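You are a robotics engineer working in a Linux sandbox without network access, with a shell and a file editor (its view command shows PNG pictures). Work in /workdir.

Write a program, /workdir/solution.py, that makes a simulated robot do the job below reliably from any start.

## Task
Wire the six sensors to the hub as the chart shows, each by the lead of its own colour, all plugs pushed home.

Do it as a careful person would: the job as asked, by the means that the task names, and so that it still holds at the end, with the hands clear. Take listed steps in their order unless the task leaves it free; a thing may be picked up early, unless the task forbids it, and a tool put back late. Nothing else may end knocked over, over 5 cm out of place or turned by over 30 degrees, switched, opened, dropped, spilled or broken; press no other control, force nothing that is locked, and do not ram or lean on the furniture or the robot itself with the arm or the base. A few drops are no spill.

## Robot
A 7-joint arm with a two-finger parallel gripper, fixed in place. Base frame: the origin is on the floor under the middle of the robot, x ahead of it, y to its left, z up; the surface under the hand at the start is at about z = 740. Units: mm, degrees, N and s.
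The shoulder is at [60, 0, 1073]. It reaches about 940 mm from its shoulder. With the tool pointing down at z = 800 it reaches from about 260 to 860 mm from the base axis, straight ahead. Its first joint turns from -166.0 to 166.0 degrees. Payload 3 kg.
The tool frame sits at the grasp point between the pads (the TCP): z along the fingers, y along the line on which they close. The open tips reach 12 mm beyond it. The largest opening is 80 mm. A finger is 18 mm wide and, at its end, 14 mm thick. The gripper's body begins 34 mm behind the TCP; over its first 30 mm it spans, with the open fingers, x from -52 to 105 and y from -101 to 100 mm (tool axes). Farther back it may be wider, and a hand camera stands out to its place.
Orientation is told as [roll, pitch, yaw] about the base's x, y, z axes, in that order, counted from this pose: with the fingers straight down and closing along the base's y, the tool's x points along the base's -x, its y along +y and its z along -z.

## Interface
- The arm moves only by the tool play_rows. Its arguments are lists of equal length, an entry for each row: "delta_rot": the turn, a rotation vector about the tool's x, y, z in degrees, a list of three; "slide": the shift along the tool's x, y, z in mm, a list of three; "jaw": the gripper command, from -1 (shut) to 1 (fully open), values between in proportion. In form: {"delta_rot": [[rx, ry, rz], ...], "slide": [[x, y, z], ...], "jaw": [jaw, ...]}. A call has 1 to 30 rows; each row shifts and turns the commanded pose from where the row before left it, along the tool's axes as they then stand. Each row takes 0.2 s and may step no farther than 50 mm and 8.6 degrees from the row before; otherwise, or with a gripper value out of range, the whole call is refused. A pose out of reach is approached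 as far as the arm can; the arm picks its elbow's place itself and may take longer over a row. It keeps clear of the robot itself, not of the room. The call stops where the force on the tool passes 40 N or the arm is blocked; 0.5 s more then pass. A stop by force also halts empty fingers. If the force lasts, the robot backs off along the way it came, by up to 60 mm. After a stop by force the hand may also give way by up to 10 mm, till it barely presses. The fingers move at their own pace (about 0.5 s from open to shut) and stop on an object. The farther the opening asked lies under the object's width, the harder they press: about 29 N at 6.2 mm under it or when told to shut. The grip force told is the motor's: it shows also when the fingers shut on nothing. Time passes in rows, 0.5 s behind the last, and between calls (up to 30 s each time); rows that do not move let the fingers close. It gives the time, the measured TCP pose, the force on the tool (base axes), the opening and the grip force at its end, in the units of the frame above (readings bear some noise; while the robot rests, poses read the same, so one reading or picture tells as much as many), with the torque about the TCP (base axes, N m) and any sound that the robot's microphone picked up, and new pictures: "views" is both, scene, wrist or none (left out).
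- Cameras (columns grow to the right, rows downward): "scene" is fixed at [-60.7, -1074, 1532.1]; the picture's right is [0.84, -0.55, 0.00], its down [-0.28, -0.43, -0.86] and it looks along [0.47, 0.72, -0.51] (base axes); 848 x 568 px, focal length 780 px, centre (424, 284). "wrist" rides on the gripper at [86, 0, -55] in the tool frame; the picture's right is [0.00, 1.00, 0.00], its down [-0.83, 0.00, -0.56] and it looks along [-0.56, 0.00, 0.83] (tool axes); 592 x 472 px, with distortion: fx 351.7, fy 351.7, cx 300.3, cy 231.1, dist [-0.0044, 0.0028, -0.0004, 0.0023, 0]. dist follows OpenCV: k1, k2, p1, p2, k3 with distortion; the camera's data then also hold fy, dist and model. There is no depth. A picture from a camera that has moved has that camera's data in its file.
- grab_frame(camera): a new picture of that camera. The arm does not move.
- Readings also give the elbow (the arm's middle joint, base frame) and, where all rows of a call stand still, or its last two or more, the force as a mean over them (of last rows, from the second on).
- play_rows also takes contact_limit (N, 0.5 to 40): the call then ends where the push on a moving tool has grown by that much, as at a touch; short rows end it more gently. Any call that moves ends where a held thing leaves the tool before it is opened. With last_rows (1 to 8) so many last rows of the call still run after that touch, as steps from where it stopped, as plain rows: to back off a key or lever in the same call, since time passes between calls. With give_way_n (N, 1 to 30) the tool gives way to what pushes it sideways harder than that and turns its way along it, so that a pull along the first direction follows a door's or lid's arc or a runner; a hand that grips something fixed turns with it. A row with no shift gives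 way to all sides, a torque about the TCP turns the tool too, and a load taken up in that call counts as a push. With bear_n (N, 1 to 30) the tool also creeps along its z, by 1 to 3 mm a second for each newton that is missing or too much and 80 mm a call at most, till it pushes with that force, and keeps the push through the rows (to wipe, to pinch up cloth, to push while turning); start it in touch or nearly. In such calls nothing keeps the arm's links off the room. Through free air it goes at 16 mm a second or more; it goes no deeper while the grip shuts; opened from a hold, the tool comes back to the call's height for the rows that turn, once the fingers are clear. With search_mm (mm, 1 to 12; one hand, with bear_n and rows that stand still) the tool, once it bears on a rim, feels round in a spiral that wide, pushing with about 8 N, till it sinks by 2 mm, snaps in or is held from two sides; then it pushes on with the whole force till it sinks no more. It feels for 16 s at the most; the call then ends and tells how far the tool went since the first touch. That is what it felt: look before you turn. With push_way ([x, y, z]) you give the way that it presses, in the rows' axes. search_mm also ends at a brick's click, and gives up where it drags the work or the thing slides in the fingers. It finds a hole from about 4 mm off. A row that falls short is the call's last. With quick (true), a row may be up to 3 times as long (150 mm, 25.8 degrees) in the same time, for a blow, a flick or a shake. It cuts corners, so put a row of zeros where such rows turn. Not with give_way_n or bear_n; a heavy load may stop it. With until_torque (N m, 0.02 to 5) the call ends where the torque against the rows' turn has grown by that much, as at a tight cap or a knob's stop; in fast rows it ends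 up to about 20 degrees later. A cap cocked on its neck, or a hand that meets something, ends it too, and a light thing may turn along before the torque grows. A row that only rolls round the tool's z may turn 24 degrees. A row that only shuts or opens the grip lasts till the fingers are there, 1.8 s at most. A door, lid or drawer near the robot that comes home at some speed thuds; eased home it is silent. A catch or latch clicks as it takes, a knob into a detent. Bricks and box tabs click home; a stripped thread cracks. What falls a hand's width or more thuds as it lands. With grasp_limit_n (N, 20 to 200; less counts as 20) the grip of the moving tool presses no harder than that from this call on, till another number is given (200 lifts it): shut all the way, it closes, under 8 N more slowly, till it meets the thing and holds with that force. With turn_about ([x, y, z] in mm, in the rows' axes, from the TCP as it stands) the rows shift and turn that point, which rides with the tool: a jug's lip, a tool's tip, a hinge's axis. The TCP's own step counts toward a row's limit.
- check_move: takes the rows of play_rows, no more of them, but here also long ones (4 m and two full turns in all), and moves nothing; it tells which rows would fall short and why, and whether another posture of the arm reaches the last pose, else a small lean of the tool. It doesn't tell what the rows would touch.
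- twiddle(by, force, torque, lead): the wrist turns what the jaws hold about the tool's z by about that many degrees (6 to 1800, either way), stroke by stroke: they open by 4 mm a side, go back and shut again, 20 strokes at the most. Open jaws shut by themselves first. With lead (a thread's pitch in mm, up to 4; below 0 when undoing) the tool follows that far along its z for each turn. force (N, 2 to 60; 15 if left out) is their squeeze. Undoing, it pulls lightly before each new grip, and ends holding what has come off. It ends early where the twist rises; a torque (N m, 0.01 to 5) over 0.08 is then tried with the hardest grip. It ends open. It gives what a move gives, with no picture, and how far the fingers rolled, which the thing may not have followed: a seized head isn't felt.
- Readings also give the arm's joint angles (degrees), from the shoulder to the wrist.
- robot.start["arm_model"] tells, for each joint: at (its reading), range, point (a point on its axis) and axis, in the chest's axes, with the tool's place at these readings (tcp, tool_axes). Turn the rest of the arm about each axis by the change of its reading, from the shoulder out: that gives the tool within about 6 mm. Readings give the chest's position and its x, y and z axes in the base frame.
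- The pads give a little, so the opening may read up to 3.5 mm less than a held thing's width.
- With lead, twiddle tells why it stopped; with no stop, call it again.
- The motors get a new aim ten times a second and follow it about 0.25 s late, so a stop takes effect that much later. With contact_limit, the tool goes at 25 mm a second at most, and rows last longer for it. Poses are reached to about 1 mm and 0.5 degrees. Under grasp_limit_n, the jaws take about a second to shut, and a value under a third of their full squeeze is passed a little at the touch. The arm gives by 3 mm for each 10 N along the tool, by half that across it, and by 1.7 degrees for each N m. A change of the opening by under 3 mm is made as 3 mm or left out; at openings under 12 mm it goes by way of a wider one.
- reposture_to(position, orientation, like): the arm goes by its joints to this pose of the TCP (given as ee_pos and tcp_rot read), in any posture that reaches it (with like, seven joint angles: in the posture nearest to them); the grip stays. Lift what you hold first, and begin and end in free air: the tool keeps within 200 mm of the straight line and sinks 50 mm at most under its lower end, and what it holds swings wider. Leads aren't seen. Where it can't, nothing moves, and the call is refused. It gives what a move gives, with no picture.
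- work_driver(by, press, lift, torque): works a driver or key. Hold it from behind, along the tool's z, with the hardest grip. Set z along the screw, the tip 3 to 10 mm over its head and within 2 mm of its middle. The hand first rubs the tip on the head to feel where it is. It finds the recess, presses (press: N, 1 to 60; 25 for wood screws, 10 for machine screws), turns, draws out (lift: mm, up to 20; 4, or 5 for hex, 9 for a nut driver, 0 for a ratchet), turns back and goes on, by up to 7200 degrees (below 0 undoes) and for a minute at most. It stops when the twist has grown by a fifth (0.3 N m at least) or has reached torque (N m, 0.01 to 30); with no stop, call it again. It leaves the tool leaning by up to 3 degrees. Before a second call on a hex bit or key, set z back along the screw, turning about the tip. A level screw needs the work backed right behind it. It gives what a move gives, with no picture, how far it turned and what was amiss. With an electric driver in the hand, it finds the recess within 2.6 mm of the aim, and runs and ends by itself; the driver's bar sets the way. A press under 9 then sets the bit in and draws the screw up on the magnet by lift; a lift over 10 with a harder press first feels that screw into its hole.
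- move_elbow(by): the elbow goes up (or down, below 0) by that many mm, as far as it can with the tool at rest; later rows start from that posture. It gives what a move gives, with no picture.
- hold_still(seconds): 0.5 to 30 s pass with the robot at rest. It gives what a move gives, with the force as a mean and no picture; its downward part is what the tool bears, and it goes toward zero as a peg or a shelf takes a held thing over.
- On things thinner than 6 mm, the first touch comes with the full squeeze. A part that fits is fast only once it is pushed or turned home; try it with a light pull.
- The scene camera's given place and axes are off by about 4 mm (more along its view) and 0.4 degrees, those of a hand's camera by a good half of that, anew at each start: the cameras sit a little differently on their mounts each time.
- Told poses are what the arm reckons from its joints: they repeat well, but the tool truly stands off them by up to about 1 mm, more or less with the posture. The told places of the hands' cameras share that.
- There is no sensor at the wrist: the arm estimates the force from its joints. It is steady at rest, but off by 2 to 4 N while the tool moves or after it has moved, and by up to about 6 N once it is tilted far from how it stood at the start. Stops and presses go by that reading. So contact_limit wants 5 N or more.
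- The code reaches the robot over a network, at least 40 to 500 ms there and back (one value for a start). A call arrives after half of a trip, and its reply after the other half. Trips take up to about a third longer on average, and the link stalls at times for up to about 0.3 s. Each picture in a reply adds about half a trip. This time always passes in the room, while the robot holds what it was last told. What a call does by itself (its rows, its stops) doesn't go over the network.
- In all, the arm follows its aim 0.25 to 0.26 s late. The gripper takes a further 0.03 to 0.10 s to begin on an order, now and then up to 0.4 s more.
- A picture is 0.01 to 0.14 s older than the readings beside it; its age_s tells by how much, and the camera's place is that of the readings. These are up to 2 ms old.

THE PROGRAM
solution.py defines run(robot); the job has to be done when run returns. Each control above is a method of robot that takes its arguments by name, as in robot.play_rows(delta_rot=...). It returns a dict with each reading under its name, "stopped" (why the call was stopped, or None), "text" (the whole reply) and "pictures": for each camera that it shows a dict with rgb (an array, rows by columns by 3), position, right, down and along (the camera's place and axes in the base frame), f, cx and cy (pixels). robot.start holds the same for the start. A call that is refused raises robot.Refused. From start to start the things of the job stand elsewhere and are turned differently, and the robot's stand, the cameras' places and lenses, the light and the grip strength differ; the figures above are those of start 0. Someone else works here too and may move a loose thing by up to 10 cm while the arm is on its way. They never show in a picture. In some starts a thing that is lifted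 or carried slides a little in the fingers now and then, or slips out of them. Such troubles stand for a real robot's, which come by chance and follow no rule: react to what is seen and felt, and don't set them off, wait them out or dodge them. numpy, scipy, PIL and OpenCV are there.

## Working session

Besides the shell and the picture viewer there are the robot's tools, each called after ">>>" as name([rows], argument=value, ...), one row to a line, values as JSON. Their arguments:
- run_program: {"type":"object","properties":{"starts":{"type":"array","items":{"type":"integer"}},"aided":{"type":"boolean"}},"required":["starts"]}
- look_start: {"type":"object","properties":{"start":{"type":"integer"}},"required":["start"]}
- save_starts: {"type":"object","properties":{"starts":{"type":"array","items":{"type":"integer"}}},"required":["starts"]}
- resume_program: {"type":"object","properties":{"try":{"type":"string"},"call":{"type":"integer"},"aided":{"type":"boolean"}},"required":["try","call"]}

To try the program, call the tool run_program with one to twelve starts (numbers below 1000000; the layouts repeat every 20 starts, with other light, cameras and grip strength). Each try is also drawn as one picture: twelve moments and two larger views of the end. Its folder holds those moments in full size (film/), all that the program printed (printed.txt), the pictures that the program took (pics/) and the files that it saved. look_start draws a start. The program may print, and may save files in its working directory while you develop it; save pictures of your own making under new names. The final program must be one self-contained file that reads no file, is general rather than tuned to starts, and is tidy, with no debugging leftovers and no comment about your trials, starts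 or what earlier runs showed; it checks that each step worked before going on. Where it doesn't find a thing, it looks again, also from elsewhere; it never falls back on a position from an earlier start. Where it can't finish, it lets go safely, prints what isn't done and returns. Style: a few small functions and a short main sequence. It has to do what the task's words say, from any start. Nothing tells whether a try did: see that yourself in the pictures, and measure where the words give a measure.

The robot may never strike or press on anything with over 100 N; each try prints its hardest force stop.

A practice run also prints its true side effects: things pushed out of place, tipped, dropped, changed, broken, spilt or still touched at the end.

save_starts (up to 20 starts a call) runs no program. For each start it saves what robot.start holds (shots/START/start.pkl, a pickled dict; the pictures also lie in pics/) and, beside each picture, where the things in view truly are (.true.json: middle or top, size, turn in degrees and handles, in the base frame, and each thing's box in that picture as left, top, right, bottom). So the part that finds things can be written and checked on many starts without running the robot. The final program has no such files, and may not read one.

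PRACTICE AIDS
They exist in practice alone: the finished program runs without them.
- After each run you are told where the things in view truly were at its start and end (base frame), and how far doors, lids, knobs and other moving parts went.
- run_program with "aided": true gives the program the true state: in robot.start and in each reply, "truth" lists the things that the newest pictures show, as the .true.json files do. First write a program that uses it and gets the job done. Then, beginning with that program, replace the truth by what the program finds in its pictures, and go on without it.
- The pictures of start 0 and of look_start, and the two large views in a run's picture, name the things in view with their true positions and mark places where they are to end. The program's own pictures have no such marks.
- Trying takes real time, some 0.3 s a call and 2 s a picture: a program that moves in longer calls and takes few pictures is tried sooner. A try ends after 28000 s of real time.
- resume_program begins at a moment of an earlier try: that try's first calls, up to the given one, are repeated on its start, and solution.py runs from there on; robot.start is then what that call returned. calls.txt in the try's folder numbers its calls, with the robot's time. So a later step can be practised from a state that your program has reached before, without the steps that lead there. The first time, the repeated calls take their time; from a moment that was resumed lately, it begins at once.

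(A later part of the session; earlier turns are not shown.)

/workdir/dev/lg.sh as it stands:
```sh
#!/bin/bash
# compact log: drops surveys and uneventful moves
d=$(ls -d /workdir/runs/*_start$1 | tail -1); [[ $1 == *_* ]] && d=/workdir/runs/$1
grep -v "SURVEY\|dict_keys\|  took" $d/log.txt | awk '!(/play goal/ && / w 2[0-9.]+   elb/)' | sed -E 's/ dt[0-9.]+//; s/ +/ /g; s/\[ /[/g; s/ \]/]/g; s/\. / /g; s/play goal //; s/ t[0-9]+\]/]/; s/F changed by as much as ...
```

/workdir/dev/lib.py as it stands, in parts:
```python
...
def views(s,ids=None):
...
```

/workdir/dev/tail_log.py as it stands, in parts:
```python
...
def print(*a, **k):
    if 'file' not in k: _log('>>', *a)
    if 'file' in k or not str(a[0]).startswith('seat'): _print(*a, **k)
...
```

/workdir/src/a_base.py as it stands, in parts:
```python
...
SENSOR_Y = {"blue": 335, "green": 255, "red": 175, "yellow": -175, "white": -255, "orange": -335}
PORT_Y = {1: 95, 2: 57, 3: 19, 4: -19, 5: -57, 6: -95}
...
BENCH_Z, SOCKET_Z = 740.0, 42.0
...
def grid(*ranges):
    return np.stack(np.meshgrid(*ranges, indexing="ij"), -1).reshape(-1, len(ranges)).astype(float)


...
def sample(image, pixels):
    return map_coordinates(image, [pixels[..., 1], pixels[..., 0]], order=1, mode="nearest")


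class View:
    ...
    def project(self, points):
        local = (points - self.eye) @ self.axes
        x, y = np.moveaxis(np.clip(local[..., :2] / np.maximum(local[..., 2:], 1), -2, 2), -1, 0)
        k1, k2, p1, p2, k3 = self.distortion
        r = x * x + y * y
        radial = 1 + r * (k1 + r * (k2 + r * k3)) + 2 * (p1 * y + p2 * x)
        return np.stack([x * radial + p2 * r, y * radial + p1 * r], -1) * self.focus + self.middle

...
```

>>> run_program(starts=[1,2,3,6,8,10,11,13,15,16,17,18], aided=true)

```text
start 1: the program ran to its end; ended at 950 s after 349 calls; force stops 2, the hardest at 40 N; side effects: none; picture: runs/009_start1/film.png
truly, at the start (base frame, mm): blue lead middle [238.0, 359.0, 745.0]; blue plug middle [350.0, 417.0, 748.0], turned -76.0 degrees; blue plug middle [369.0, 355.0, 747.0], turned -74.0 degrees; green lead middle [268.0, 445.0, 743.0]; green plug middle [303.0, 568.0, 747.0], turned -30.0 degrees; green plug middle [358.0, 537.0, 747.0], turned -32.0 degrees; red lead middle [387.0, 307.0, 744.0]; red plug middle [451.0, 421.0, 747.0], turned -42.0 degrees; red plug middle [495.0, 372.0, 747.0], turned -45.0 degrees; yellow lead middle [754.0, -17.0, 743.0]; yellow plug middle [749.0, 111.0, 747.0], turned -12.0 degrees; yellow plug middle [811.0, 98.0, 747.0], turned -12.0 degrees; white lead middle [444.0, 254.0, 745.0]; white plug middle [549.0, 329.0, 747.0], turned -65.0 degrees; white plug middle [571.0, 268.0, 747.0], turned -70.0 degrees; orange lead middle [576.0, 122.0, 743.0]
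truly, at the end (base frame, mm): blue lead middle [385.0, 407.0, 764.0]; blue plug middle [349.0, 582.0, 782.0], turned -44.0 degrees; blue plug middle [546.0, 386.0, 782.0], turned -46.0 degrees; green lead middle [425.0, 372.0, 763.0]; green plug middle [404.0, 525.0, 782.0], turned -46.0 degrees; green plug middle [599.0, 332.0, 782.0], turned -46.0 degrees; red lead middle [479.0, 348.0, 770.0]; red plug middle [462.0, 469.0, 782.0], turned -45.0 degrees; red plug middle [519.0, 413.0, 782.0], turned -44.0 degrees; yellow lead middle [614.0, 158.0, 773.0]; yellow plug middle [653.0, 278.0, 782.0], turned 135.0 degrees; yellow plug middle [710.0, 222.0, 782.0], turned -46.0 degrees; white lead middle [593.0, 202.0, 763.0]; white plug middle [572.0, 359.0, 782.0], turned -46.0 degrees; white plug middle [765.0, 166.0, 782.0], turned -48.0 degrees; orange lead middle [665.0, 129.0, 760.0]
Trying again: the red plug was not caught squarely.
Trying again: the fingers met something beside the red plug.
12 of 12 plugs are home.

start 2: the program ran to its end; ended at 988 s after 388 calls; force stops 0; side effects: none; picture: runs/009_start2/film.png
truly, at the start (base frame, mm): blue lead middle [315.0, 393.0, 743.0]; blue plug middle [403.0, 486.0, 747.0], turned -58.0 degrees; blue plug middle [437.0, 432.0, 747.0], turned -58.0 degrees; green lead middle [346.0, 511.0, 743.0]; green plug middle [442.0, 595.0, 747.0], turned -63.0 degrees; green plug middle [471.0, 538.0, 747.0], turned -63.0 degrees; red lead middle [543.0, 325.0, 743.0]; red plug middle [586.0, 446.0, 747.0], turned -34.0 degrees; red plug middle [639.0, 410.0, 747.0], turned -34.0 degrees; yellow lead middle [804.0, 23.0, 743.0]; yellow plug middle [844.0, 145.0, 747.0], turned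 -32.0 degrees; yellow plug middle [898.0, 110.0, 747.0], turned -32.0 degrees; white lead middle [620.0, 212.0, 744.0]; white plug middle [667.0, 332.0, 747.0], turned -35.0 degrees; white plug middle [718.0, 294.0, 747.0], turned -38.0 degrees; orange lead middle [664.0, 165.0, 744.0]
truly, at the end (base frame, mm): blue lead middle [451.0, 481.0, 761.0]; blue plug middle [420.0, 653.0, 782.0], turned -44.0 degrees; blue plug middle [616.0, 457.0, 782.0], turned -45.0 degrees; green lead middle [500.0, 444.0, 764.0]; green plug middle [476.0, 597.0, 782.0], turned -45.0 degrees; green plug middle [670.0, 403.0, 782.0], turned -46.0 degrees; red lead middle [475.0, 428.0, 761.0]; red plug middle [533.0, 540.0, 781.0], turned -46.0 degrees; red plug middle [590.0, 483.0, 782.0], turned -45.0 degrees; yellow lead middle [665.0, 248.0, 764.0]; yellow plug middle [724.0, 349.0, 781.0], turned -45.0 degrees; yellow plug middle [780.0, 293.0, 781.0], turned -46.0 degrees; white lead middle [692.0, 266.0, 768.0]; white plug middle [643.0, 430.0, 782.0], turned -45.0 degrees; white plug middle [837.0, 236.0, 782.0], turned 134.0 degrees; orange lead middle [722.0, 211.0, 761.0]
Trying again: the fingers met something beside the red plug.
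Trying again: the fingers met something beside the red plug.
Trying again: the fingers met something beside the red plug.
12 of 12 plugs are home.

start 3: the program ran to its end; ended at 760 s after 296 calls; force stops 0; side effects: none; picture: runs/009_start3/film.png
truly, at the start (base frame, mm): blue lead middle [450.0, 312.0, 743.0]; blue plug middle [496.0, 431.0, 747.0], turned -35.0 degrees; blue plug middle [548.0, 394.0, 747.0], turned -35.0 degrees; green lead middle [327.0, 330.0, 743.0]; green plug middle [323.0, 458.0, 747.0], turned -13.0 degrees; green plug middle [386.0, 444.0, 747.0], turned -13.0 degrees; red lead middle [504.0, 213.0, 745.0]; red plug middle [588.0, 310.0, 747.0], turned -56.0 degrees; red plug middle [624.0, 257.0, 748.0], turned -56.0 degrees; yellow lead middle [778.0, -22.0, 743.0]; yellow plug middle [854.0, 80.0, 747.0], turned -52.0 degrees; yellow plug middle [895.0, 31.0, 747.0], turned -51.0 degrees; white lead middle [566.0, 188.0, 743.0]; white plug middle [682.0, 241.0, 747.0], turned -80.0 degrees; white plug middle [694.0, 178.0, 747.0], turned -80.0 degrees; orange lead middle [658.0, -29.0, 743.0]
truly, at the end (base frame, mm): blue lead middle [482.0, 378.0, 764.0]; blue plug middle [455.0, 547.0, 782.0], turned -45.0 degrees; blue plug middle [652.0, 351.0, 782.0], turned -45.0 degrees; green lead middle [571.0, 349.0, 781.0]; green plug middle [512.0, 490.0, 782.0], turned -44.0 degrees; green plug middle [705.0, 297.0, 782.0], turned -45.0 degrees; red lead middle [528.0, 309.0, 757.0]; red plug middle [568.0, 434.0, 782.0], turned -45.0 degrees; red plug middle [625.0, 376.0, 782.0], turned -42.0 degrees; yellow lead middle [709.0, 131.0, 771.0]; white lead middle [702.0, 156.0, 776.0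]; white plug middle [679.0, 324.0, 782.0], turned -45.0 degrees; orange lead middle [762.0, 100.0, 761.0]; wiring chart middle [900.0, 447.0, 873.0], turned -44.0 degrees
Trying again: the white plug sits askew in the fingers.
Trying again: the white plug sits askew in the fingers.
Trying again: the white plug sits askew in the fingers.
12 of 12 plugs are home.

start 6: the program ran to its end; ended at 805 s after 311 calls; force stops 0; side effects: none; picture: runs/009_start6/film.png
truly, at the start (base frame, mm): blue lead middle [257.0, 280.0, 744.0]; blue plug middle [328.0, 388.0, 747.0], turned -45.0 degrees; blue plug middle [370.0, 338.0, 747.0], turned -48.0 degrees; green lead middle [269.0, 362.0, 746.0]; green plug middle [337.0, 469.0, 748.0], turned -44.0 degrees; green plug middle [385.0, 424.0, 748.0], turned -48.0 degrees; red lead middle [337.0, 399.0, 743.0]; red plug middle [450.0, 459.0, 747.0], turned -77.0 degrees; red plug middle [466.0, 397.0, 747.0], turned -76.0 degrees; yellow lead middle [666.0, -69.0, 743.0]; yellow plug middle [723.0, 45.0, 747.0], turned -41.0 degrees; yellow plug middle [771.0, 3.0, 747.0], turned -41.0 degrees; white lead middle [469.0, 135.0, 743.0]; white plug middle [498.0, 260.0, 747.0], turned -27.0 degrees; white plug middle [555.0, 230.0, 747.0], turned -27.0 degrees; orange lead middle [625.0, 101.0, 743.0]
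truly, at the end (base frame, mm): blue lead middle [377.0, 414.0, 762.0]; blue plug middle [349.0, 582.0, 782.0], turned -45.0 degrees; blue plug middle [546.0, 386.0, 782.0], turned -45.0 degrees; green lead middle [431.0, 381.0, 773.0]; green plug middle [406.0, 526.0, 782.0], turned -45.0 degrees; green plug middle [599.0, 332.0, 782.0], turned -46.0 degrees; red lead middle [403.0, 387.0, 778.0]; red plug middle [463.0, 469.0, 782.0], turned -43.0 degrees; red plug middle [519.0, 413.0, 782.0], turned -45.0 degrees; yellow lead middle [598.0, 162.0, 760.0]; yellow plug middle [653.0, 278.0, 782.0], turned -45.0 degrees; yellow plug middle [710.0, 222.0, 782.0], turned -45.0 degrees; white lead middle [597.0, 191.0, 765.0]; white plug middle [573.0, 359.0, 782.0], turned -44.0 degrees; white plug middle [766.0, 165.0, 782.0], turned -46.0 degrees; orange lead middle [654.0, 136.0, 763.0]
Trying again: the orange plug sits askew in the fingers.
12 of 12 plugs are home.

start 8: the program ran to its end; ended at 603 s after 220 calls; force stops 0; side effects: none; picture: runs/009_start8/film.png
truly, at the start (base frame, mm): blue lead middle [365.0, 425.0, 745.0]; blue plug middle [408.0, 545.0, 747.0], turned -32.0 degrees; blue plug middle [461.0, 511.0, 747.0], turned -38.0 degrees; green lead middle [203.0, 360.0, 741.0]; green plug middle [267.0, 472.0, 747.0], turned -45.0 degrees; green plug middle [313.0, 427.0, 747.0], turned -45.0 degrees; red lead middle [404.0, 356.0, 744.0]; red plug middle [507.0, 431.0, 747.0], turned -67.0 degrees; red plug middle [532.0, 372.0, 747.0], turned -69.0 degrees; yellow lead middle [681.0, 18.0, 743.0]; yellow plug middle [722.0, 139.0, 747.0], turned -33.0 degrees; yellow plug middle [776.0, 104.0, 747.0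], turned -33.0 degrees; white lead middle [481.0, 241.0, 743.0]; white plug middle [568.0, 335.0, 747.0], turned -57.0 degrees; white plug middle [603.0, 281.0, 747.0], turned -57.0 degrees; orange lead middle [531.0, 149.0, 743.0]
truly, at the end (base frame, mm): blue lead middle [373.0, 488.0, 761.0]; blue plug middle [349.0, 653.0, 782.0], turned -45.0 degrees; blue plug middle [544.0, 456.0, 783.0], turned -47.0 degrees; green lead middle [430.0, 428.0, 767.0]; green plug middle [406.0, 597.0, 782.0], turned -45.0 degrees; green plug middle [599.0, 403.0, 782.0], turned -45.0 degrees; red lead middle [411.0, 430.0, 759.0]; red plug middle [519.0, 483.0, 781.0], turned -45.0 degrees; red plug middle [462.0, 540.0, 782.0], turned -45.0 degrees; yellow lead middle [595.0, 246.0, 770.0]; yellow plug middle [653.0, 349.0, 782.0], turned -45.0 degrees; yellow plug middle [710.0, 293.0, 782.0], turned -45.0 degrees; white lead middle [598.0, 262.0, 761.0]; white plug middle [573.0, 430.0, 782.0], turned -44.0 degrees; white plug middle [766.0, 236.0, 782.0], turned -46.0 degrees; orange lead middle [654.0, 207.0, 763.0]
12 of 12 plugs are home.

start 10: the program ran to its end; ended at 1068 s after 431 calls; force stops 0; side effects: none; picture: runs/009_start10/film.png
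truly, at the start (base frame, mm): blue lead middle [344.0, 289.0, 743.0]; blue plug middle [414.0, 396.0, 747.0], turned -48.0 degrees; blue plug middle [457.0, 348.0, 747.0], turned -48.0 degrees; green lead middle [271.0, 481.0, 743.0]; green plug middle [382.0, 544.0, 747.0], turned -75.0 degrees; green plug middle [399.0, 483.0, 747.0], turned -75.0 degrees; red lead middle [439.0, 164.0, 744.0]; red plug middle [488.0, 283.0, 747.0], turned -38.0 degrees; red plug middle [540.0, 242.0, 747.0], turned -39.0 degrees; yellow lead middle [752.0, -78.0, 743.0]; yellow plug middle [788.0, 45.0, 747.0], turned -31.0 degrees; yellow plug middle [843.0, 12.0, 747.0], turned -31.0 degrees; white lead middle [522.0, 206.0, 743.0]; white plug middle [612.0, 302.0, 747.0], turned -58.0 degrees; white plug middle [641.0, 244.0, 747.0], turned -54.0 degrees; orange lead middle [606.0, 26.0, 743.0]
truly, at the end (base frame, mm): blue lead middle [417.0, 374.0, 764.0]; blue plug middle [385.0, 547.0, 782.0], turned -44.0 degrees; blue plug middle [581.0, 351.0, 782.0], turned -45.0 degrees; green lead middle [458.0, 362.0, 771.0]; green plug middle [635.0, 297.0, 782.0], turned 134.0 degrees; green plug middle [441.0, 491.0, 782.0], turned 135.0 degrees; red lead middle [441.0, 319.0, 760.0]; red plug middle [498.0, 434.0, 782.0], turned -45.0 degrees; red plug middle [554.0, 377.0, 782.0], turned -45.0 degrees; yellow lead middle [622.0, 153.0, 768.0]; yellow plug middle [689.0, 243.0, 782.0], turned -45.0 degrees; yellow plug middle [745.0, 187.0, 781.0], turned -46.0 degrees; white lead middle [632.0, 157.0, 762.0]; white plug middle [608.0, 324.0, 782.0], turned -45.0 degrees; white plug middle [802.0, 130.0, 782.0], turned -45.0 degrees; orange lead middle [688.0, 105.0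, 760.0]
Trying again: the white plug sits askew in the fingers.
Trying again: the white plug sits askew in the fingers.
Trying again: the white plug sits askew in the fingers.
Trying again: the yellow plug is not where it was seen.
Trying again: the yellow plug is not where it was seen.
Trying again: the yellow plug is not where it was seen.
Trying again: the yellow plug is not where it was seen.
Trying again: the yellow plug is not where it was seen.
Trying again: the yellow plug is not where it was seen.
Trying again: the yellow plug is not where it was seen.
Trying again: the yellow plug is not where it was seen.
Trying again: the yellow plug is not where it was seen.
Trying again: the yellow plug is not where it was seen.
Trying again: the yellow plug is not where it was seen.
Trying again: the yellow plug is not where it was seen.
Trying again: the yellow plug is not where it was seen.
10 of 12 plugs are home.

start 11: the program ran to its end; ended at 753 s after 283 calls; force stops 0; side effects: none; picture: runs/009_start11/film.png
truly, at the start (base frame, mm): blue lead middle [420.0, 341.0, 743.0]; blue plug middle [516.0, 425.0, 747.0], turned -63.0 degrees; blue plug middle [545.0, 368.0, 747.0], turned -63.0 degrees; green lead middle [226.0, 399.0, 743.0]; green plug middle [332.0, 471.0, 747.0], turned -70.0 degrees; green plug middle [354.0, 411.0, 747.0], turned -70.0 degrees; red lead middle [509.0, 262.0, 743.0]; red plug middle [613.0, 337.0, 747.0], turned -69.0 degrees; red plug middle [636.0, 277.0, 747.0], turned -69.0 degrees; yellow lead middle [651.0, -68.0, 742.0]; yellow plug middle [704.0, 47.0, 747.0], turned -39.0 degrees; yellow plug middle [755.0, 8.0, 748.0], turned -40.0 degrees; white lead middle [571.0, 140.0,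 743.0]; white plug middle [677.0, 212.0, 747.0], turned -70.0 degrees; white plug middle [699.0, 151.0, 747.0], turned -70.0 degrees; orange lead middle [768.0, 11.0, 743.0]
truly, at the end (base frame, mm): blue lead middle [483.0, 378.0, 763.0]; blue plug middle [455.0, 547.0, 782.0], turned -45.0 degrees; blue plug middle [652.0, 351.0, 782.0], turned -45.0 degrees; green lead middle [537.0, 322.0, 767.0]; green plug middle [512.0, 491.0, 782.0], turned -45.0 degrees; green plug middle [706.0, 297.0, 782.0], turned -45.0 degrees; red lead middle [510.0, 321.0, 759.0]; red plug middle [568.0, 434.0, 781.0], turned -45.0 degrees; red plug middle [625.0, 377.0, 782.0], turned -45.0 degrees; yellow lead middle [711.0, 120.0, 763.0]; white lead middle [703.0, 156.0, 762.0]; white plug middle [679.0, 324.0, 782.0], turned -45.0 degrees; white plug middle [871.0, 129.0, 782.0], turned -46.0 degrees; orange lead middle [761.0, 101.0, 761.0]; orange plug middle [929.0, 73.0, 781.0], turned -47.0 degrees
Trying again: the white plug sits askew in the fingers.
Trying again: the yellow plug is not where it was seen.
Trying again: the yellow plug is not where it was seen.
Trying again: the yellow plug is not where it was seen.
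Trying again: the yellow plug is not where it was seen.
Trying again: the yellow plug is not where it was seen.
11 of 12 plugs are home.

start 13: the program ran to its end; ended at 1014 s after 390 calls; force stops 0; side effects: none; picture: runs/009_start13/film.png
truly, at the start (base frame, mm): blue lead middle [343.0, 435.0, 743.0]; blue plug middle [448.0, 508.0, 747.0], turned -70.0 degrees; blue plug middle [470.0, 447.0, 747.0], turned -70.0 degrees; green lead middle [209.0, 523.0, 743.0]; green plug middle [310.0, 603.0, 747.0], turned -66.0 degrees; green plug middle [336.0, 544.0, 747.0], turned -66.0 degrees; red lead middle [563.0, 284.0, 744.0]; red plug middle [549.0, 409.0, 747.0], turned -5.0 degrees; red plug middle [612.0, 404.0, 747.0], turned -10.0 degrees; yellow lead middle [708.0, 11.0, 743.0]; yellow plug middle [744.0, 133.0, 747.0], turned -31.0 degrees; yellow plug middle [799.0, 101.0, 747.0], turned -31.0 degrees; white lead middle [560.0, 225.0, 743.0]; white plug middle [637.0, 336.0, 748.0], turned -49.0 degrees; white plug middle [663.0, 285.0, 747.0], turned -43.0 degrees; orange lead middle [663.0, 187.0, 743.0]
truly, at the end (base frame, mm): blue lead middle [447.0, 484.0, 763.0]; blue plug middle [420.0, 653.0, 781.0], turned -44.0 degrees; blue plug middle [616.0, 457.0, 782.0], turned -45.0 degrees; green lead middle [536.0, 446.0, 782.0]; green plug middle [477.0, 596.0, 782.0], turned -43.0 degrees; green plug middle [670.0, 403.0, 782.0], turned -45.0 degrees; red lead middle [545.0, 408.0, 768.0]; red plug middle [533.0, 540.0, 782.0], turned 137.0 degrees; red plug middle [589.0, 483.0, 782.0], turned -45.0 degrees; yellow lead middle [663.0, 260.0, 765.0]; yellow plug middle [724.0, 349.0, 782.0], turned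 -45.0 degrees; yellow plug middle [780.0, 293.0, 781.0], turned -46.0 degrees; white lead middle [662.0, 287.0, 761.0]; white plug middle [643.0, 430.0, 782.0], turned -46.0 degrees; white plug middle [837.0, 236.0, 782.0], turned -46.0 degrees; orange lead middle [725.0, 209.0, 759.0]
Trying again: the red plug sits askew in the fingers.
Trying again: the yellow plug is not where it was seen.
Trying again: the yellow plug is not where it was seen.
Trying again: the yellow plug is not where it was seen.
Trying again: the yellow plug is not where it was seen.
Trying again: the yellow plug is not where it was seen.
Trying again: the yellow plug is not where it was seen.
Trying again: the yellow plug is not where it was seen.
Trying again: the yellow plug is not where it was seen.
Trying again: the yellow plug is not where it was seen.
Trying again: the yellow plug is not where it was seen.
Trying again: the yellow plug is not where it was seen.
Trying again: the yellow plug is not where it was seen.
Trying again: the yellow plug is not where it was seen.
Trying again: the yellow plug is not where it was seen.
11 of 12 plugs are home.

start 15: the program ran to its end; ended at 756 s after 290 calls; force stops 0; side effects: none; picture: runs/009_start15/film.png
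truly, at the start (base frame, mm): blue lead middle [360.0, 383.0, 743.0]; blue plug middle [441.0, 482.0, 747.0], turned -54.0 degrees; blue plug middle [479.0, 431.0, 747.0], turned -54.0 degrees; green lead middle [288.0, 600.0, 743.0]; green plug middle [362.0, 705.0, 747.0], turned -49.0 degrees; green plug middle [404.0, 657.0, 747.0], turned -49.0 degrees; red lead middle [484.0, 401.0, 743.0]; red plug middle [521.0, 526.0, 747.0], turned -64.0 degrees; red plug middle [549.0, 468.0, 747.0], turned -64.0 degrees; yellow lead middle [701.0, 83.0, 745.0]; yellow plug middle [802.0, 156.0, 747.0], turned -66.0 degrees; yellow plug middle [830.0, 99.0, 747.0], turned -69.0 degrees; white lead middle [555.0, 186.0, 743.0]; white plug middle [567.0, 313.0, 747.0], turned -18.0 degrees; white plug middle [628.0, 293.0, 747.0], turned -18.0 degrees; orange lead middle [608.0, 110.0, 744.0]
truly, at the end (base frame, mm): blue lead middle [450.0, 483.0, 762.0]; blue plug middle [420.0, 653.0, 782.0], turned -45.0 degrees; blue plug middle [616.0, 457.0, 782.0], turned -45.0 degrees; green lead middle [528.0, 451.0, 771.0]; green plug middle [670.0, 403.0, 782.0], turned -45.0 degrees; red lead middle [542.0, 406.0, 762.0]; red plug middle [589.0, 483.0, 782.0], turned -45.0 degrees; yellow lead middle [707.0, 226.0, 766.0]; yellow plug middle [724.0, 349.0, 782.0], turned 133.0 degrees; yellow plug middle [780.0, 293.0, 782.0], turned -45.0 degrees; white lead middle [670.0, 261.0, 761.0]; white plug middle [643.0, 429.0, 781.0], turned -44.0 degrees; white plug middle [837.0, 236.0, 782.0], turned -45.0 degrees; orange lead middle [724.0, 211.0, 760.0]; orange plug middle [697.0, 376.0, 782.0], turned -45.0 degrees; orange plug middle [893.0, 180.0, 782.0], turned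 -46.0 degrees
12 of 12 plugs are home.

start 16: the program ran to its end; ended at 950 s after 404 calls; force stops 0; side effects: none; picture: runs/009_start16/film.png
truly, at the start (base frame, mm): blue lead middle [414.0, 364.0, 743.0]; blue plug middle [512.0, 446.0, 747.0], turned -64.0 degrees; blue plug middle [540.0, 388.0, 747.0], turned -64.0 degrees; green lead middle [332.0, 413.0, 745.0]; green plug middle [373.0, 521.0, 748.0], turned 167.0 degrees; green plug middle [428.0, 495.0, 747.0], turned 128.0 degrees; red lead middle [516.0, 293.0, 743.0]; red plug middle [609.0, 381.0, 747.0], turned -61.0 degrees; red plug middle [640.0, 325.0, 747.0], turned -61.0 degrees; yellow lead middle [657.0, -76.0, 742.0]; yellow plug middle [702.0, 43.0, 747.0], turned -35.0 degrees; yellow plug middle [755.0, 6.0, 747.0], turned -35.0 degrees; white lead middle [590.0, 138.0, 743.0]; white plug middle [679.0, 231.0, 747.0], turned -58.0 degrees; white plug middle [713.0, 177.0, 747.0], turned -58.0 degrees; orange lead middle [724.0, 86.0, 743.0]
truly, at the end (base frame, mm): blue lead middle [369.0, 357.0, 745.0]; blue plug middle [467.0, 458.0, 748.0], turned -56.0 degrees; blue plug middle [496.0, 353.0, 748.0], turned -64.0 degrees; green lead middle [332.0, 413.0, 745.0]; green plug middle [372.0, 522.0, 748.0], turned 167.0 degrees; green plug middle [428.0, 495.0, 748.0], turned 127.0 degrees; red lead middle [494.0, 334.0, 763.0]; red plug middle [564.0, 424.0, 748.0], turned 134.0 degrees; red plug middle [568.0, 434.0, 782.0], turned 135.0 degrees; white lead middle [592.0, 193.0, 753.0]; white plug middle [679.0, 324.0, 782.0], turned -45.0 degrees; orange lead middle [774.0, 55.0, 755.0]; orange plug middle [929.0, 73.0, 781.0], turned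 -46.0 degrees; wiring chart middle [811.0, 451.0, 873.0], turned -44.0 degrees
Trying again: the fingers met something beside the red plug.
Trying again: the fingers met something beside the red plug.
Trying again: the fingers met something beside the red plug.
Trying again: the fingers met something beside the red plug.
Trying again: the white plug is not where it was seen.
Trying again: the white plug is not where it was seen.
Trying again: the fingers met something beside the blue plug.
Trying again: the blue plug sits askew in the fingers.
Trying again: the fingers met something beside the blue plug.
Trying again: the fingers met something beside the blue plug.
Trying again: the fingers met something beside the blue plug.
Trying again: the fingers met something beside the green plug.
Trying again: the fingers met something beside the green plug.
Trying again: the fingers met something beside the green plug.
Trying again: the fingers met something beside the green plug.
Trying again: the fingers met something beside the green plug.
Trying again: the fingers met something beside the green plug.
Trying again: the fingers met something beside the green plug.
Trying again: the fingers met something beside the green plug.
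Trying again: the fingers met something beside the red plug.
Trying again: the fingers met something beside the red plug.
Trying again: the red plug was not caught squarely.
Trying again: the fingers met something beside the red plug.
Trying again: the fingers met something beside the blue plug.
Trying again: the fingers met something beside the blue plug.
3 of 12 plugs are home.

start 17: the program ran to its end; ended at 848 s after 302 calls; force stops 0; side effects: none; picture: runs/009_start17/film.png
truly, at the start (base frame, mm): blue lead middle [397.0, 326.0, 743.0]; blue plug middle [439.0, 447.0, 747.0], turned -34.0 degrees; blue plug middle [492.0, 411.0, 747.0], turned -34.0 degrees; green lead middle [174.0, 393.0, 743.0]; green plug middle [295.0, 436.0, 747.0], turned -85.0 degrees; green plug middle [301.0, 372.0, 747.0], turned -85.0 degrees; red lead middle [458.0, 144.0, 748.0]; red plug middle [503.0, 267.0, 748.0], turned -27.0 degrees; red plug middle [543.0, 232.0, 749.0], turned -34.0 degrees; yellow lead middle [588.0, -90.0, 741.0]; yellow plug middle [629.0, 31.0, 747.0], turned -34.0 degrees; yellow plug middle [682.0, -4.0, 747.0], turned -34.0 degrees; white lead middle [518.0, 220.0, 744.0]; white plug middle [588.0, 330.0, 747.0], turned -46.0 degrees; white plug middle [628.0, 281.0, 747.0], turned -50.0 degrees; orange lead middle [534.0, 151.0, 744.0]
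truly, at the end (base frame, mm): blue lead middle [412.0, 379.0, 761.0]; blue plug middle [384.0, 547.0, 782.0], turned -45.0 degrees; blue plug middle [581.0, 351.0, 782.0], turned -45.0 degrees; green lead middle [466.0, 322.0, 770.0]; green plug middle [441.0, 491.0, 782.0], turned -45.0 degrees; green plug middle [635.0, 297.0, 782.0], turned -45.0 degrees; red lead middle [436.0, 324.0, 765.0]; red plug middle [554.0, 377.0, 782.0], turned 135.0 degrees; red plug middle [498.0, 434.0, 782.0], turned 135.0 degrees; yellow lead middle [625.0, 182.0, 766.0]; white lead middle [674.0, 149.0, 772.0]; white plug middle [608.0, 323.0, 782.0], turned -43.0 degrees; orange lead middle [704.0, 123.0, 767.0]; orange plug middle [857.0, 74.0, 782.0], turned -48.0 degrees; orange plug middle [662.0, 270.0, 782.0], turned -44.0 degrees
Trying again: the white plug is not where it was seen.
Trying again: the white plug is not where it was seen.
11 of 12 plugs are home.

start 18: the program ran to its end; ended at 1520 s after 567 calls; force stops 1, the hardest at 40 N; side effects: none; picture: runs/009_start18/film.png
truly, at the start (base frame, mm): blue lead middle [272.0, 334.0, 743.0]; blue plug middle [349.0, 436.0, 747.0], turned -51.0 degrees; blue plug middle [389.0, 386.0, 747.0], turned -51.0 degrees; green lead middle [144.0, 399.0, 743.0]; green plug middle [240.0, 483.0, 747.0], turned -63.0 degrees; green plug middle [269.0, 426.0, 747.0], turned -63.0 degrees; red lead middle [380.0, 248.0, 743.0]; red plug middle [430.0, 366.0, 747.0], turned -37.0 degrees; red plug middle [481.0, 328.0, 747.0], turned -37.0 degrees; yellow lead middle [601.0, -6.0, 743.0]; yellow plug middle [717.0, 47.0, 747.0], turned -80.0 degrees; yellow plug middle [728.0,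 -16.0, 747.0], turned -80.0 degrees; white lead middle [580.0, 140.0, 744.0]; white plug middle [587.0, 268.0, 747.0], turned -17.0 degrees; white plug middle [649.0, 249.0, 747.0], turned -19.0 degrees; orange lead middle [540.0, 108.0, 745.0]
truly, at the end (base frame, mm): blue lead middle [385.0, 409.0, 785.0]; blue plug middle [349.0, 582.0, 782.0], turned -44.0 degrees; blue plug middle [546.0, 386.0, 782.0], turned -46.0 degrees; green lead middle [420.0, 368.0, 790.0]; green plug middle [406.0, 526.0, 782.0], turned -45.0 degrees; green plug middle [598.0, 333.0, 782.0], turned -48.0 degrees; red lead middle [402.0, 377.0, 775.0]; red plug middle [462.0, 469.0, 782.0], turned -45.0 degrees; red plug middle [519.0, 413.0, 782.0], turned -45.0 degrees; yellow lead middle [595.0, 166.0, 766.0]; yellow plug middle [653.0, 278.0, 781.0], turned -45.0 degrees; yellow plug middle [707.0, 221.0, 782.0], turned -47.0 degrees; white lead middle [595.0, 192.0, 762.0]; white plug middle [572.0, 357.0, 781.0], turned -43.0 degrees; white plug middle [764.0, 165.0, 781.0], turned -47.0 degrees; orange lead middle [655.0, 113.0, 751.0]
Trying again: the orange plug sits askew in the fingers.
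Trying again: the orange plug sits askew in the fingers.
Trying again: the yellow plug sits askew in the fingers.
Trying again: the yellow plug sits askew in the fingers.
Trying again: the fingers met something beside the yellow plug.
Trying again: the fingers met something beside the yellow plug.
Trying again: the fingers met something beside the yellow plug.
Trying again: the orange plug was not caught squarely.
Trying again: the orange plug sits askew in the fingers.
Trying again: the orange plug sits askew in the fingers.
Trying again: the orange plug sits askew in the fingers.
Trying again: the orange plug sits askew in the fingers.
Trying again: the orange plug sits askew in the fingers.
11 of 12 plugs are home.
```

```bash
cd /workdir && dev/lg.sh 11 | tail -45
```

```text
[172] held v89 green[-46.1 -19.2 41.7] h-0.0 p2.8 q0.68 exp d [-0 0.3 0.1] h-0.0 p0.1 TRUE d[-0.9 -0.4 0.] h-0 t92 w 14.1
[174] [-14.7 -18.7 49.9 0 16.2 0.] off [-6.4 -0.1 0.2 0.2 -0.6 0.1] F [-23.8 2.9 3.9] w 14.1 snap elb 1189
[175] HOME green -19
[180] JOB orange[-51.6 -222.5 7.4] h0.7 p-0.0 q0.93 -> -57
[183] site v93 orange[-52.3 -222.2 7.7] h-0.7 p-2.1 q0.93 25 1288 108
[183] grip cost8.0 [-58.5 -225.5 15.1 9.3 16.9 0.] 31 True [9.3 13 18.]
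[185] [-58.5 -225.5 15.1 9.3 16.9 0.] off [0.2 0.8 1.6 -0 -0.1 -0.2] F [-4 1.3 5.1] w 30.6 elb 1112
[189] held v97 orange[-46.1 -57 41.5] h0.0 p3.2 q0.85 exp d [-0 -0.3 -0.1] h0.0 p-0.1 w 14.2
[191] [-14 -57.3 50.7 -0 15.7 0.] off [-6.7 0.4 1 0.1 -0.2 0.2] F [-22.8 4.4 6.6] w 14.1 snap elb 1170
[192] HOME orange -57
[197] JOB yellow[-149.3 -211.4 7.4] h18.8 p-0.1 q0.99 -> -175
[200] site v101 yellow[-150.4 -209.1 9.4] h17.7 p-7.7 q0.97 TRUE d[0.2 -0 -0.7] h18 t83 26 2276 99
[200] grip cost4.4 [-152.3 -209.5 14.5 7.7 11.3 0.] 25 True [2.1 -15.9 18.]
[206] held v105 yellow[-46.3 -175.2 42.4] h-0.2 p6.6 q0.69 exp d [-0 0 0.] h-0.2 p0.1 TRUE d[-0.7 0 -0.7] h-2 t96 w 14.2
[208] [-11.2 -175 46.9 0 12.7 0.] off [-6.4 -0 0.2 0.2 1.2 -0.] F [2 -0.4 2.8] w 14.2 row 15: LIM t snap elb 1113
[209] HOME yellow -175
[214] JOB yellow[-190.9 -184 7.4] h2.5 p0.0 q0.92 -> -95
[217] site v109 yellow[-191 -183.5 7.7] h2.4 p-1.2 q0.94 TRUE d[0.4 0.5 -0.] h2 t90 33 1683 99
[217] grip cost0.0 [-197.3 -183.7 15.2 2.4 17.8 0.] 28 True [0 0 1.5]
[223] held v113 yellow[-46 -94.6 43.] h-0.2 p2.2 q0.81 exp d [0 -0 -0.8] h-0.2 p0.1 TRUE d[0.4 0 -1.2] h-1 t91 w 13.9
[225] [-14.9 -95 49.5 -0 17 0.] off [-7.4 -0.2 0.6 0.4 -0.6 0.2] F [-20.2 5.5 2.5] w 13.9 snap elb 1146
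[226] HOME yellow -95
[229] >> seat -335 orange -0.1 0.9
[229] >> seat -255 white 0.3 1.0
[230] >> seat -175 yellow -0.0 0.97
[230] >> seat -95 yellow -0.6 1.0
[231] >> seat -57 orange -0.5 1.0
[231] >> seat -19 green -0.6 1.0
[232] >> seat 19 white -0.5 1.0
[232] >> seat 57 blue -0.4 1.0
[233] >> seat 95 red -0.4 1.0
[233] >> seat 175 red -0.1 0.99
[234] >> seat 255 green -0.7 0.96
[234] >> seat 335 blue -0.7 1.0
[243] JOB yellow[-125.2 -123.5 7.4] h-152.9 p0.2 q0.62 -> -175
[246] >> the yellow plug is not where it was seen.
[250] JOB yellow[-125.1 -123.6 7.4] h-152.0 p0.1 q0.64 -> -175
[253] >> the yellow plug is not where it was seen.
[257] JOB yellow[-125.2 -124 7.4] h-151.7 p0.1 q0.63 -> -175
[260] >> the yellow plug is not where it was seen.
[267] JOB yellow[-129.1 -127.1 7.4] h-154.1 p0.1 q0.62 -> -175
[270] >> the yellow plug is not where it was seen.
[274] JOB yellow[-129.4 -127.1 7.4] h-155.5 p0.2 q0.59 -> -175
[277] >> the yellow plug is not where it was seen.
[283] >> 11 of 12 plugs are home.
```

```bash
cd /workdir && cat dev/lib.py dev/show.py dev/showm.py dev/ed.py; for s in 10 13 17; do echo == $s; grep -n "SURVEY\|JOB\|>>" runs/009_start$s/log.txt | tail -9 | cut -c1-200; done
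```

```text
import glob,pickle,time,sys,json
exec(''.join(open(f).read() for f in sorted(glob.glob('/workdir/src/*.py'))))
np.set_printoptions(precision=1,suppress=True,linewidth=170)
def mkview(d):
    v=View.__new__(View); v.__dict__.update(d); v.maps={}; [v.__dict__.pop(k,None) for k in ('masks','signs','smooth')]; return v
BGR=dict(blue=(255,80,0),green=(0,200,0),red=(0,0,255),yellow=(0,255,255),white=(255,255,255),orange=(0,128,255))
def maskim(v):
    im=v.rgb[:,:,::-1]//4
    for c,m in v.masks.items(): im[m>0]=BGR[c]
    return im
def draw(v,plugs,k=1):
    im=cv2.resize(v.rgb[:,:,::-1].copy(),None,fx=k,fy=k,interpolation=cv2.INTER_CUBIC)
    P=lambda X:np.round((v.project(X)+.5)*k-.5).astype(int)
    for p in plugs:
        for q in P(outline(p,v.eye)[0]): cv2.circle(im,tuple(q),0 if k<2 else 1,(255,0,255),-1)
        a,b=P(p.at([0,26.])); cv2.line(im,tuple(a),tuple(b),(0,0,0),1)
    return im
def tile(ims,n):
    ims=list(ims)+[ims[0]*0]*(-len(ims)%n); return np.vstack([np.hstack(ims[i:i+n]) for i in range(0,len(ims),n)])
def rundir(s):
    s=str(s)
    return sorted(glob.glob(f'/workdir/runs/*_start{s}' if '_' not in s else f'/workdir/runs/{s}*'))[-1]
def views(s,ids=None):
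    out={}
    with open(rundir(s)+'/views.pkl','rb') as f:
        while 1:
            try: d=pickle.load(f)
            except Exception: break
            if ids is None or d['id'] in ids:
                d['rgb']=cv2.imdecode(d['rgb'],1); out[d['id']]=mkview(d)
    return out
from lib import *
# usage: show.py start:id,id,... ...
ims=[]
for a in sys.argv[1:]:
    s,ids=a.split(':'); ids=[int(i) for i in ids.split(',')]; V=views(s,ids)
    for i in ids:
        im=np.ascontiguousarray(V[i].rgb[::-1,::-1,::-1]); cv2.putText(im,f'{s}:{i}',(5,20),0,.7,(255,0,255),2); ims.append(im)
im=tile(ims,min(3,len(ims)) if len(ims) not in (4,8,12) else 4)
k=1500/max(1500,im.shape[1]); cv2.imwrite('/workdir/v/a.png',cv2.resize(im,None,fx=k,fy=k,interpolation=cv2.INTER_AREA))
from lib import *
ims=[]
for a in sys.argv[1:]:
    s,i=a.split(':'); i=int(i); V=views(s,range(i,i+3))
    ims+=[v.rgb[::-1,::-1,::-1] for v in V.values()]+[maskim(v)[::-1,::-1] for v in V.values()]
cv2.imwrite('/workdir/v/a.png',cv2.resize(tile(ims,3),None,fx=.8,fy=.8,interpolation=cv2.INTER_AREA))
import glob
def rep(a,b):
    hits=[f for f in glob.glob('/workdir/src/*.py') if a in open(f).read()]
    assert len(hits)==1 and open(hits[0]).read().count(a)==1,(hits,a)
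    s=open(hits[0]).read(); open(hits[0],'w').write(s.replace(a,b))

def between(a,b,new):
    hits=[f for f in glob.glob('/workdir/src/*.py') if a in open(f).read()]
    assert len(hits)==1,(hits,a)
    f=hits[0]; s=open(f).read(); i=s.index(a); j=s.index(b,i) if b else len(s); open(f,'w').write(s[:i]+new+s[j:])
== 10
228:[411 t1016] JOB dt0.0 yellow[-164.2  -98.7    7.4] h150.1 p0.2 q0.62 -> -175
229:[414 t1025] >> Trying again: the yellow plug is not where it was seen.
230:[418 t1036] SURVEY v234 dt1.0 y-175(-135,-118,177)
231:[418 t1036] JOB dt0.0 yellow[-135.3 -118.3    7.4] h176.6 p0.1 q0.53 -> -175
232:[421 t1046] >> Trying again: the yellow plug is not where it was seen.
233:[425 t1055] SURVEY v240 dt0.7 y-175(-164,-99,149)
234:[425 t1055] JOB dt0.0 yellow[-163.8  -98.8    7.4] h149.0 p0.2 q0.68 -> -175
235:[428 t1065] >> Trying again: the yellow plug is not where it was seen.
236:[431 t1068] >> 10 of 12 plugs are home.
== 13
199:[370 t961] JOB dt0.0 yellow[-180.4  -72.     7.4] h109.7 p-0.0 q0.51 -> -175
200:[373 t970] >> Trying again: the yellow plug is not where it was seen.
201:[377 t980] SURVEY v223 dt0.8 y-175(-151,-106,145)
202:[377 t980] JOB dt0.0 yellow[-150.8 -105.9    7.4] h144.5 p0.0 q0.72 -> -175
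203:[380 t990] >> Trying again: the yellow plug is not where it was seen.
204:[384 t999] SURVEY v229 dt0.9 y-175(-151,-106,144)
205:[384 t999] JOB dt0.0 yellow[-150.8 -105.9    7.4] h144.4 p0.1 q0.69 -> -175
206:[387 t1009] >> Trying again: the yellow plug is not where it was seen.
207:[390 t1014] >> 11 of 12 plugs are home.
== 17
158:[280 t785] JOB dt0.0 white[  11.7 -262.1    7.4] h-3.9 p0.1 q0.56 -> -255
159:[283 t796] >> Trying again: the white plug is not where it was seen.
160:[287 t806] SURVEY v151 dt0.5 
161:[290 t815] SURVEY v154 dt0.5 
162:[293 t823] SURVEY v157 dt0.7 w-255(14,-254,-8)
163:[293 t823] JOB dt0.0 white[  13.6 -253.7    7.4] h-7.5 p0.1 q0.50 -> -255
164:[296 t834] >> Trying again: the white plug is not where it was seen.
165:[300 t845] SURVEY v163 dt0.6 
166:[302 t848] >> 11 of 12 plugs are home.
```

```bash
cd /workdir && for s in 10 13 17 18; do echo == $s; grep -n "seat \|HOME" runs/009_start$s/log.txt | sed -E 's/.*\] +//; s/>> seat //' | tr '\n' ';' | cut -c1-1500; echo; done
cat > dev/t10.py <<'E'
from lib import *
# scores of the empty-socket template at seated and empty sockets
def score(view,y,slack=3):
    steps = np.arange(-13 - slack, 13.1 + slack, 0.25)
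    pixels = view.project(grid([0], y + steps, SOCKET_Z + steps)).reshape(len(steps), len(steps), 2)
    radius = np.hypot(*np.mgrid[-52:53, -52:53]) / 4
    target = cv2.GaussianBlur(np.float32((radius > 9.5) | (np.abs(radius - 4.75) < 1.25)), (0, 0), 2.5)
    patch=sample(view.rgb.max(2).astype(np.float32), pixels)
    match = cv2.matchTemplate(patch, target, cv2.TM_CCOEFF_NORMED)
    return match.max()
for a in sys.argv[1:]:
    s,call=a.split(':'); V=[v for v in views(s).values() if v.call==int(call)]
    for v in V:
        print(s,v.id,[(y,round(float(score(v,y)),2)) for y in [*SENSOR_Y.values(),*PORT_Y.values()] if abs(y-v.eye[1])<90])
E
python3 dev/t10.py 11:229 11:230 11:231 11:233 11:234
```

```text
== 10
HOME orange -335;HOME red 95;HOME white -255;HOME white 19;HOME green -19;HOME green 255;HOME blue 335;HOME red 175;HOME blue 57;HOME orange -57;HOME yellow -175;HOME yellow -95;-335 orange 0.6 0.99;-255 white 0.2 0.94;-175 yellow 0.1 1.0;-95 yellow -0.2 1.0;-57 orange -0.0 1.0;-19 green 1.8 1.0;19 white -0.2 1.0;57 blue 0.1 1.0;95 red -0.3 1.0;175 red -0.2 0.97;255 green 1.0 0.97;335 blue -0.6 0.96;HOME white -255;-335 orange -0.0 0.99;-255 white -0.3 0.95;-175 yellow 0.3 0.97;-95 yellow -0.2 1.0;-57 orange 0.1 1.0;-19 green 0.2 1.0;19 white -0.1 1.0;57 blue 0.2 1.0;95 red -0.2 1.0;175 red -0.2 0.97;255 green -0.3 0.98;335 blue -0.5 0.97;

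== 13
HOME blue 335;HOME red 175;HOME white 19;HOME white -255;HOME red 95;HOME red 175;HOME blue 57;HOME green 255;HOME green -19;HOME orange -57;HOME yellow -175;HOME yellow -95;HOME orange -335;-335 orange -0.1 0.93;-255 white -0.7 0.97;-175 yellow 0.0 0.97;-95 yellow -1.1 1.0;-57 orange -0.8 1.0;-19 green -1.0 1.0;19 white -0.9 1.0;57 blue -1.0 1.0;95 red -1.0 1.0;175 red -1.1 0.97;255 green -0.7 0.97;335 blue -0.2 0.98;

== 17
HOME white -255;HOME blue 335;HOME orange -335;HOME white 19;HOME blue 57;HOME green 255;HOME red 175;HOME red 95;HOME green -19;HOME orange -57;HOME yellow -175;HOME yellow -95;-335 orange -0.0 0.89;-255 white -0.0 0.88;-175 yellow -0.4 0.92;-95 yellow -0.4 1.0;-57 orange -0.5 1.0;-19 green -0.5 1.0;19 white -0.3 1.0;57 blue -0.6 1.0;95 red -0.5 1.0;175 red -0.5 0.99;255 green -0.4 0.95;335 blue -0.3 1.0;

== 18
HOME red 95;HOME white -255;HOME white 19;HOME blue 57;HOME red 175;HOME blue 335;HOME green 255;HOME green -19;HOME orange -57;HOME yellow -175;HOME yellow -95;

11 114 [(-175, 0.51), (-255, 0.44), (-335, 0.44)]
11 115 [(-175, 0.65), (-57, 0.42), (-95, 0.41)]
11 116 [(19, 0.44), (-19, 0.35), (-57, 0.34), (-95, 0.43)]
11 118 [(175, 0.44), (95, 0.38), (57, 0.39)]
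11 119 [(335, 0.53), (255, 0.2)]
```

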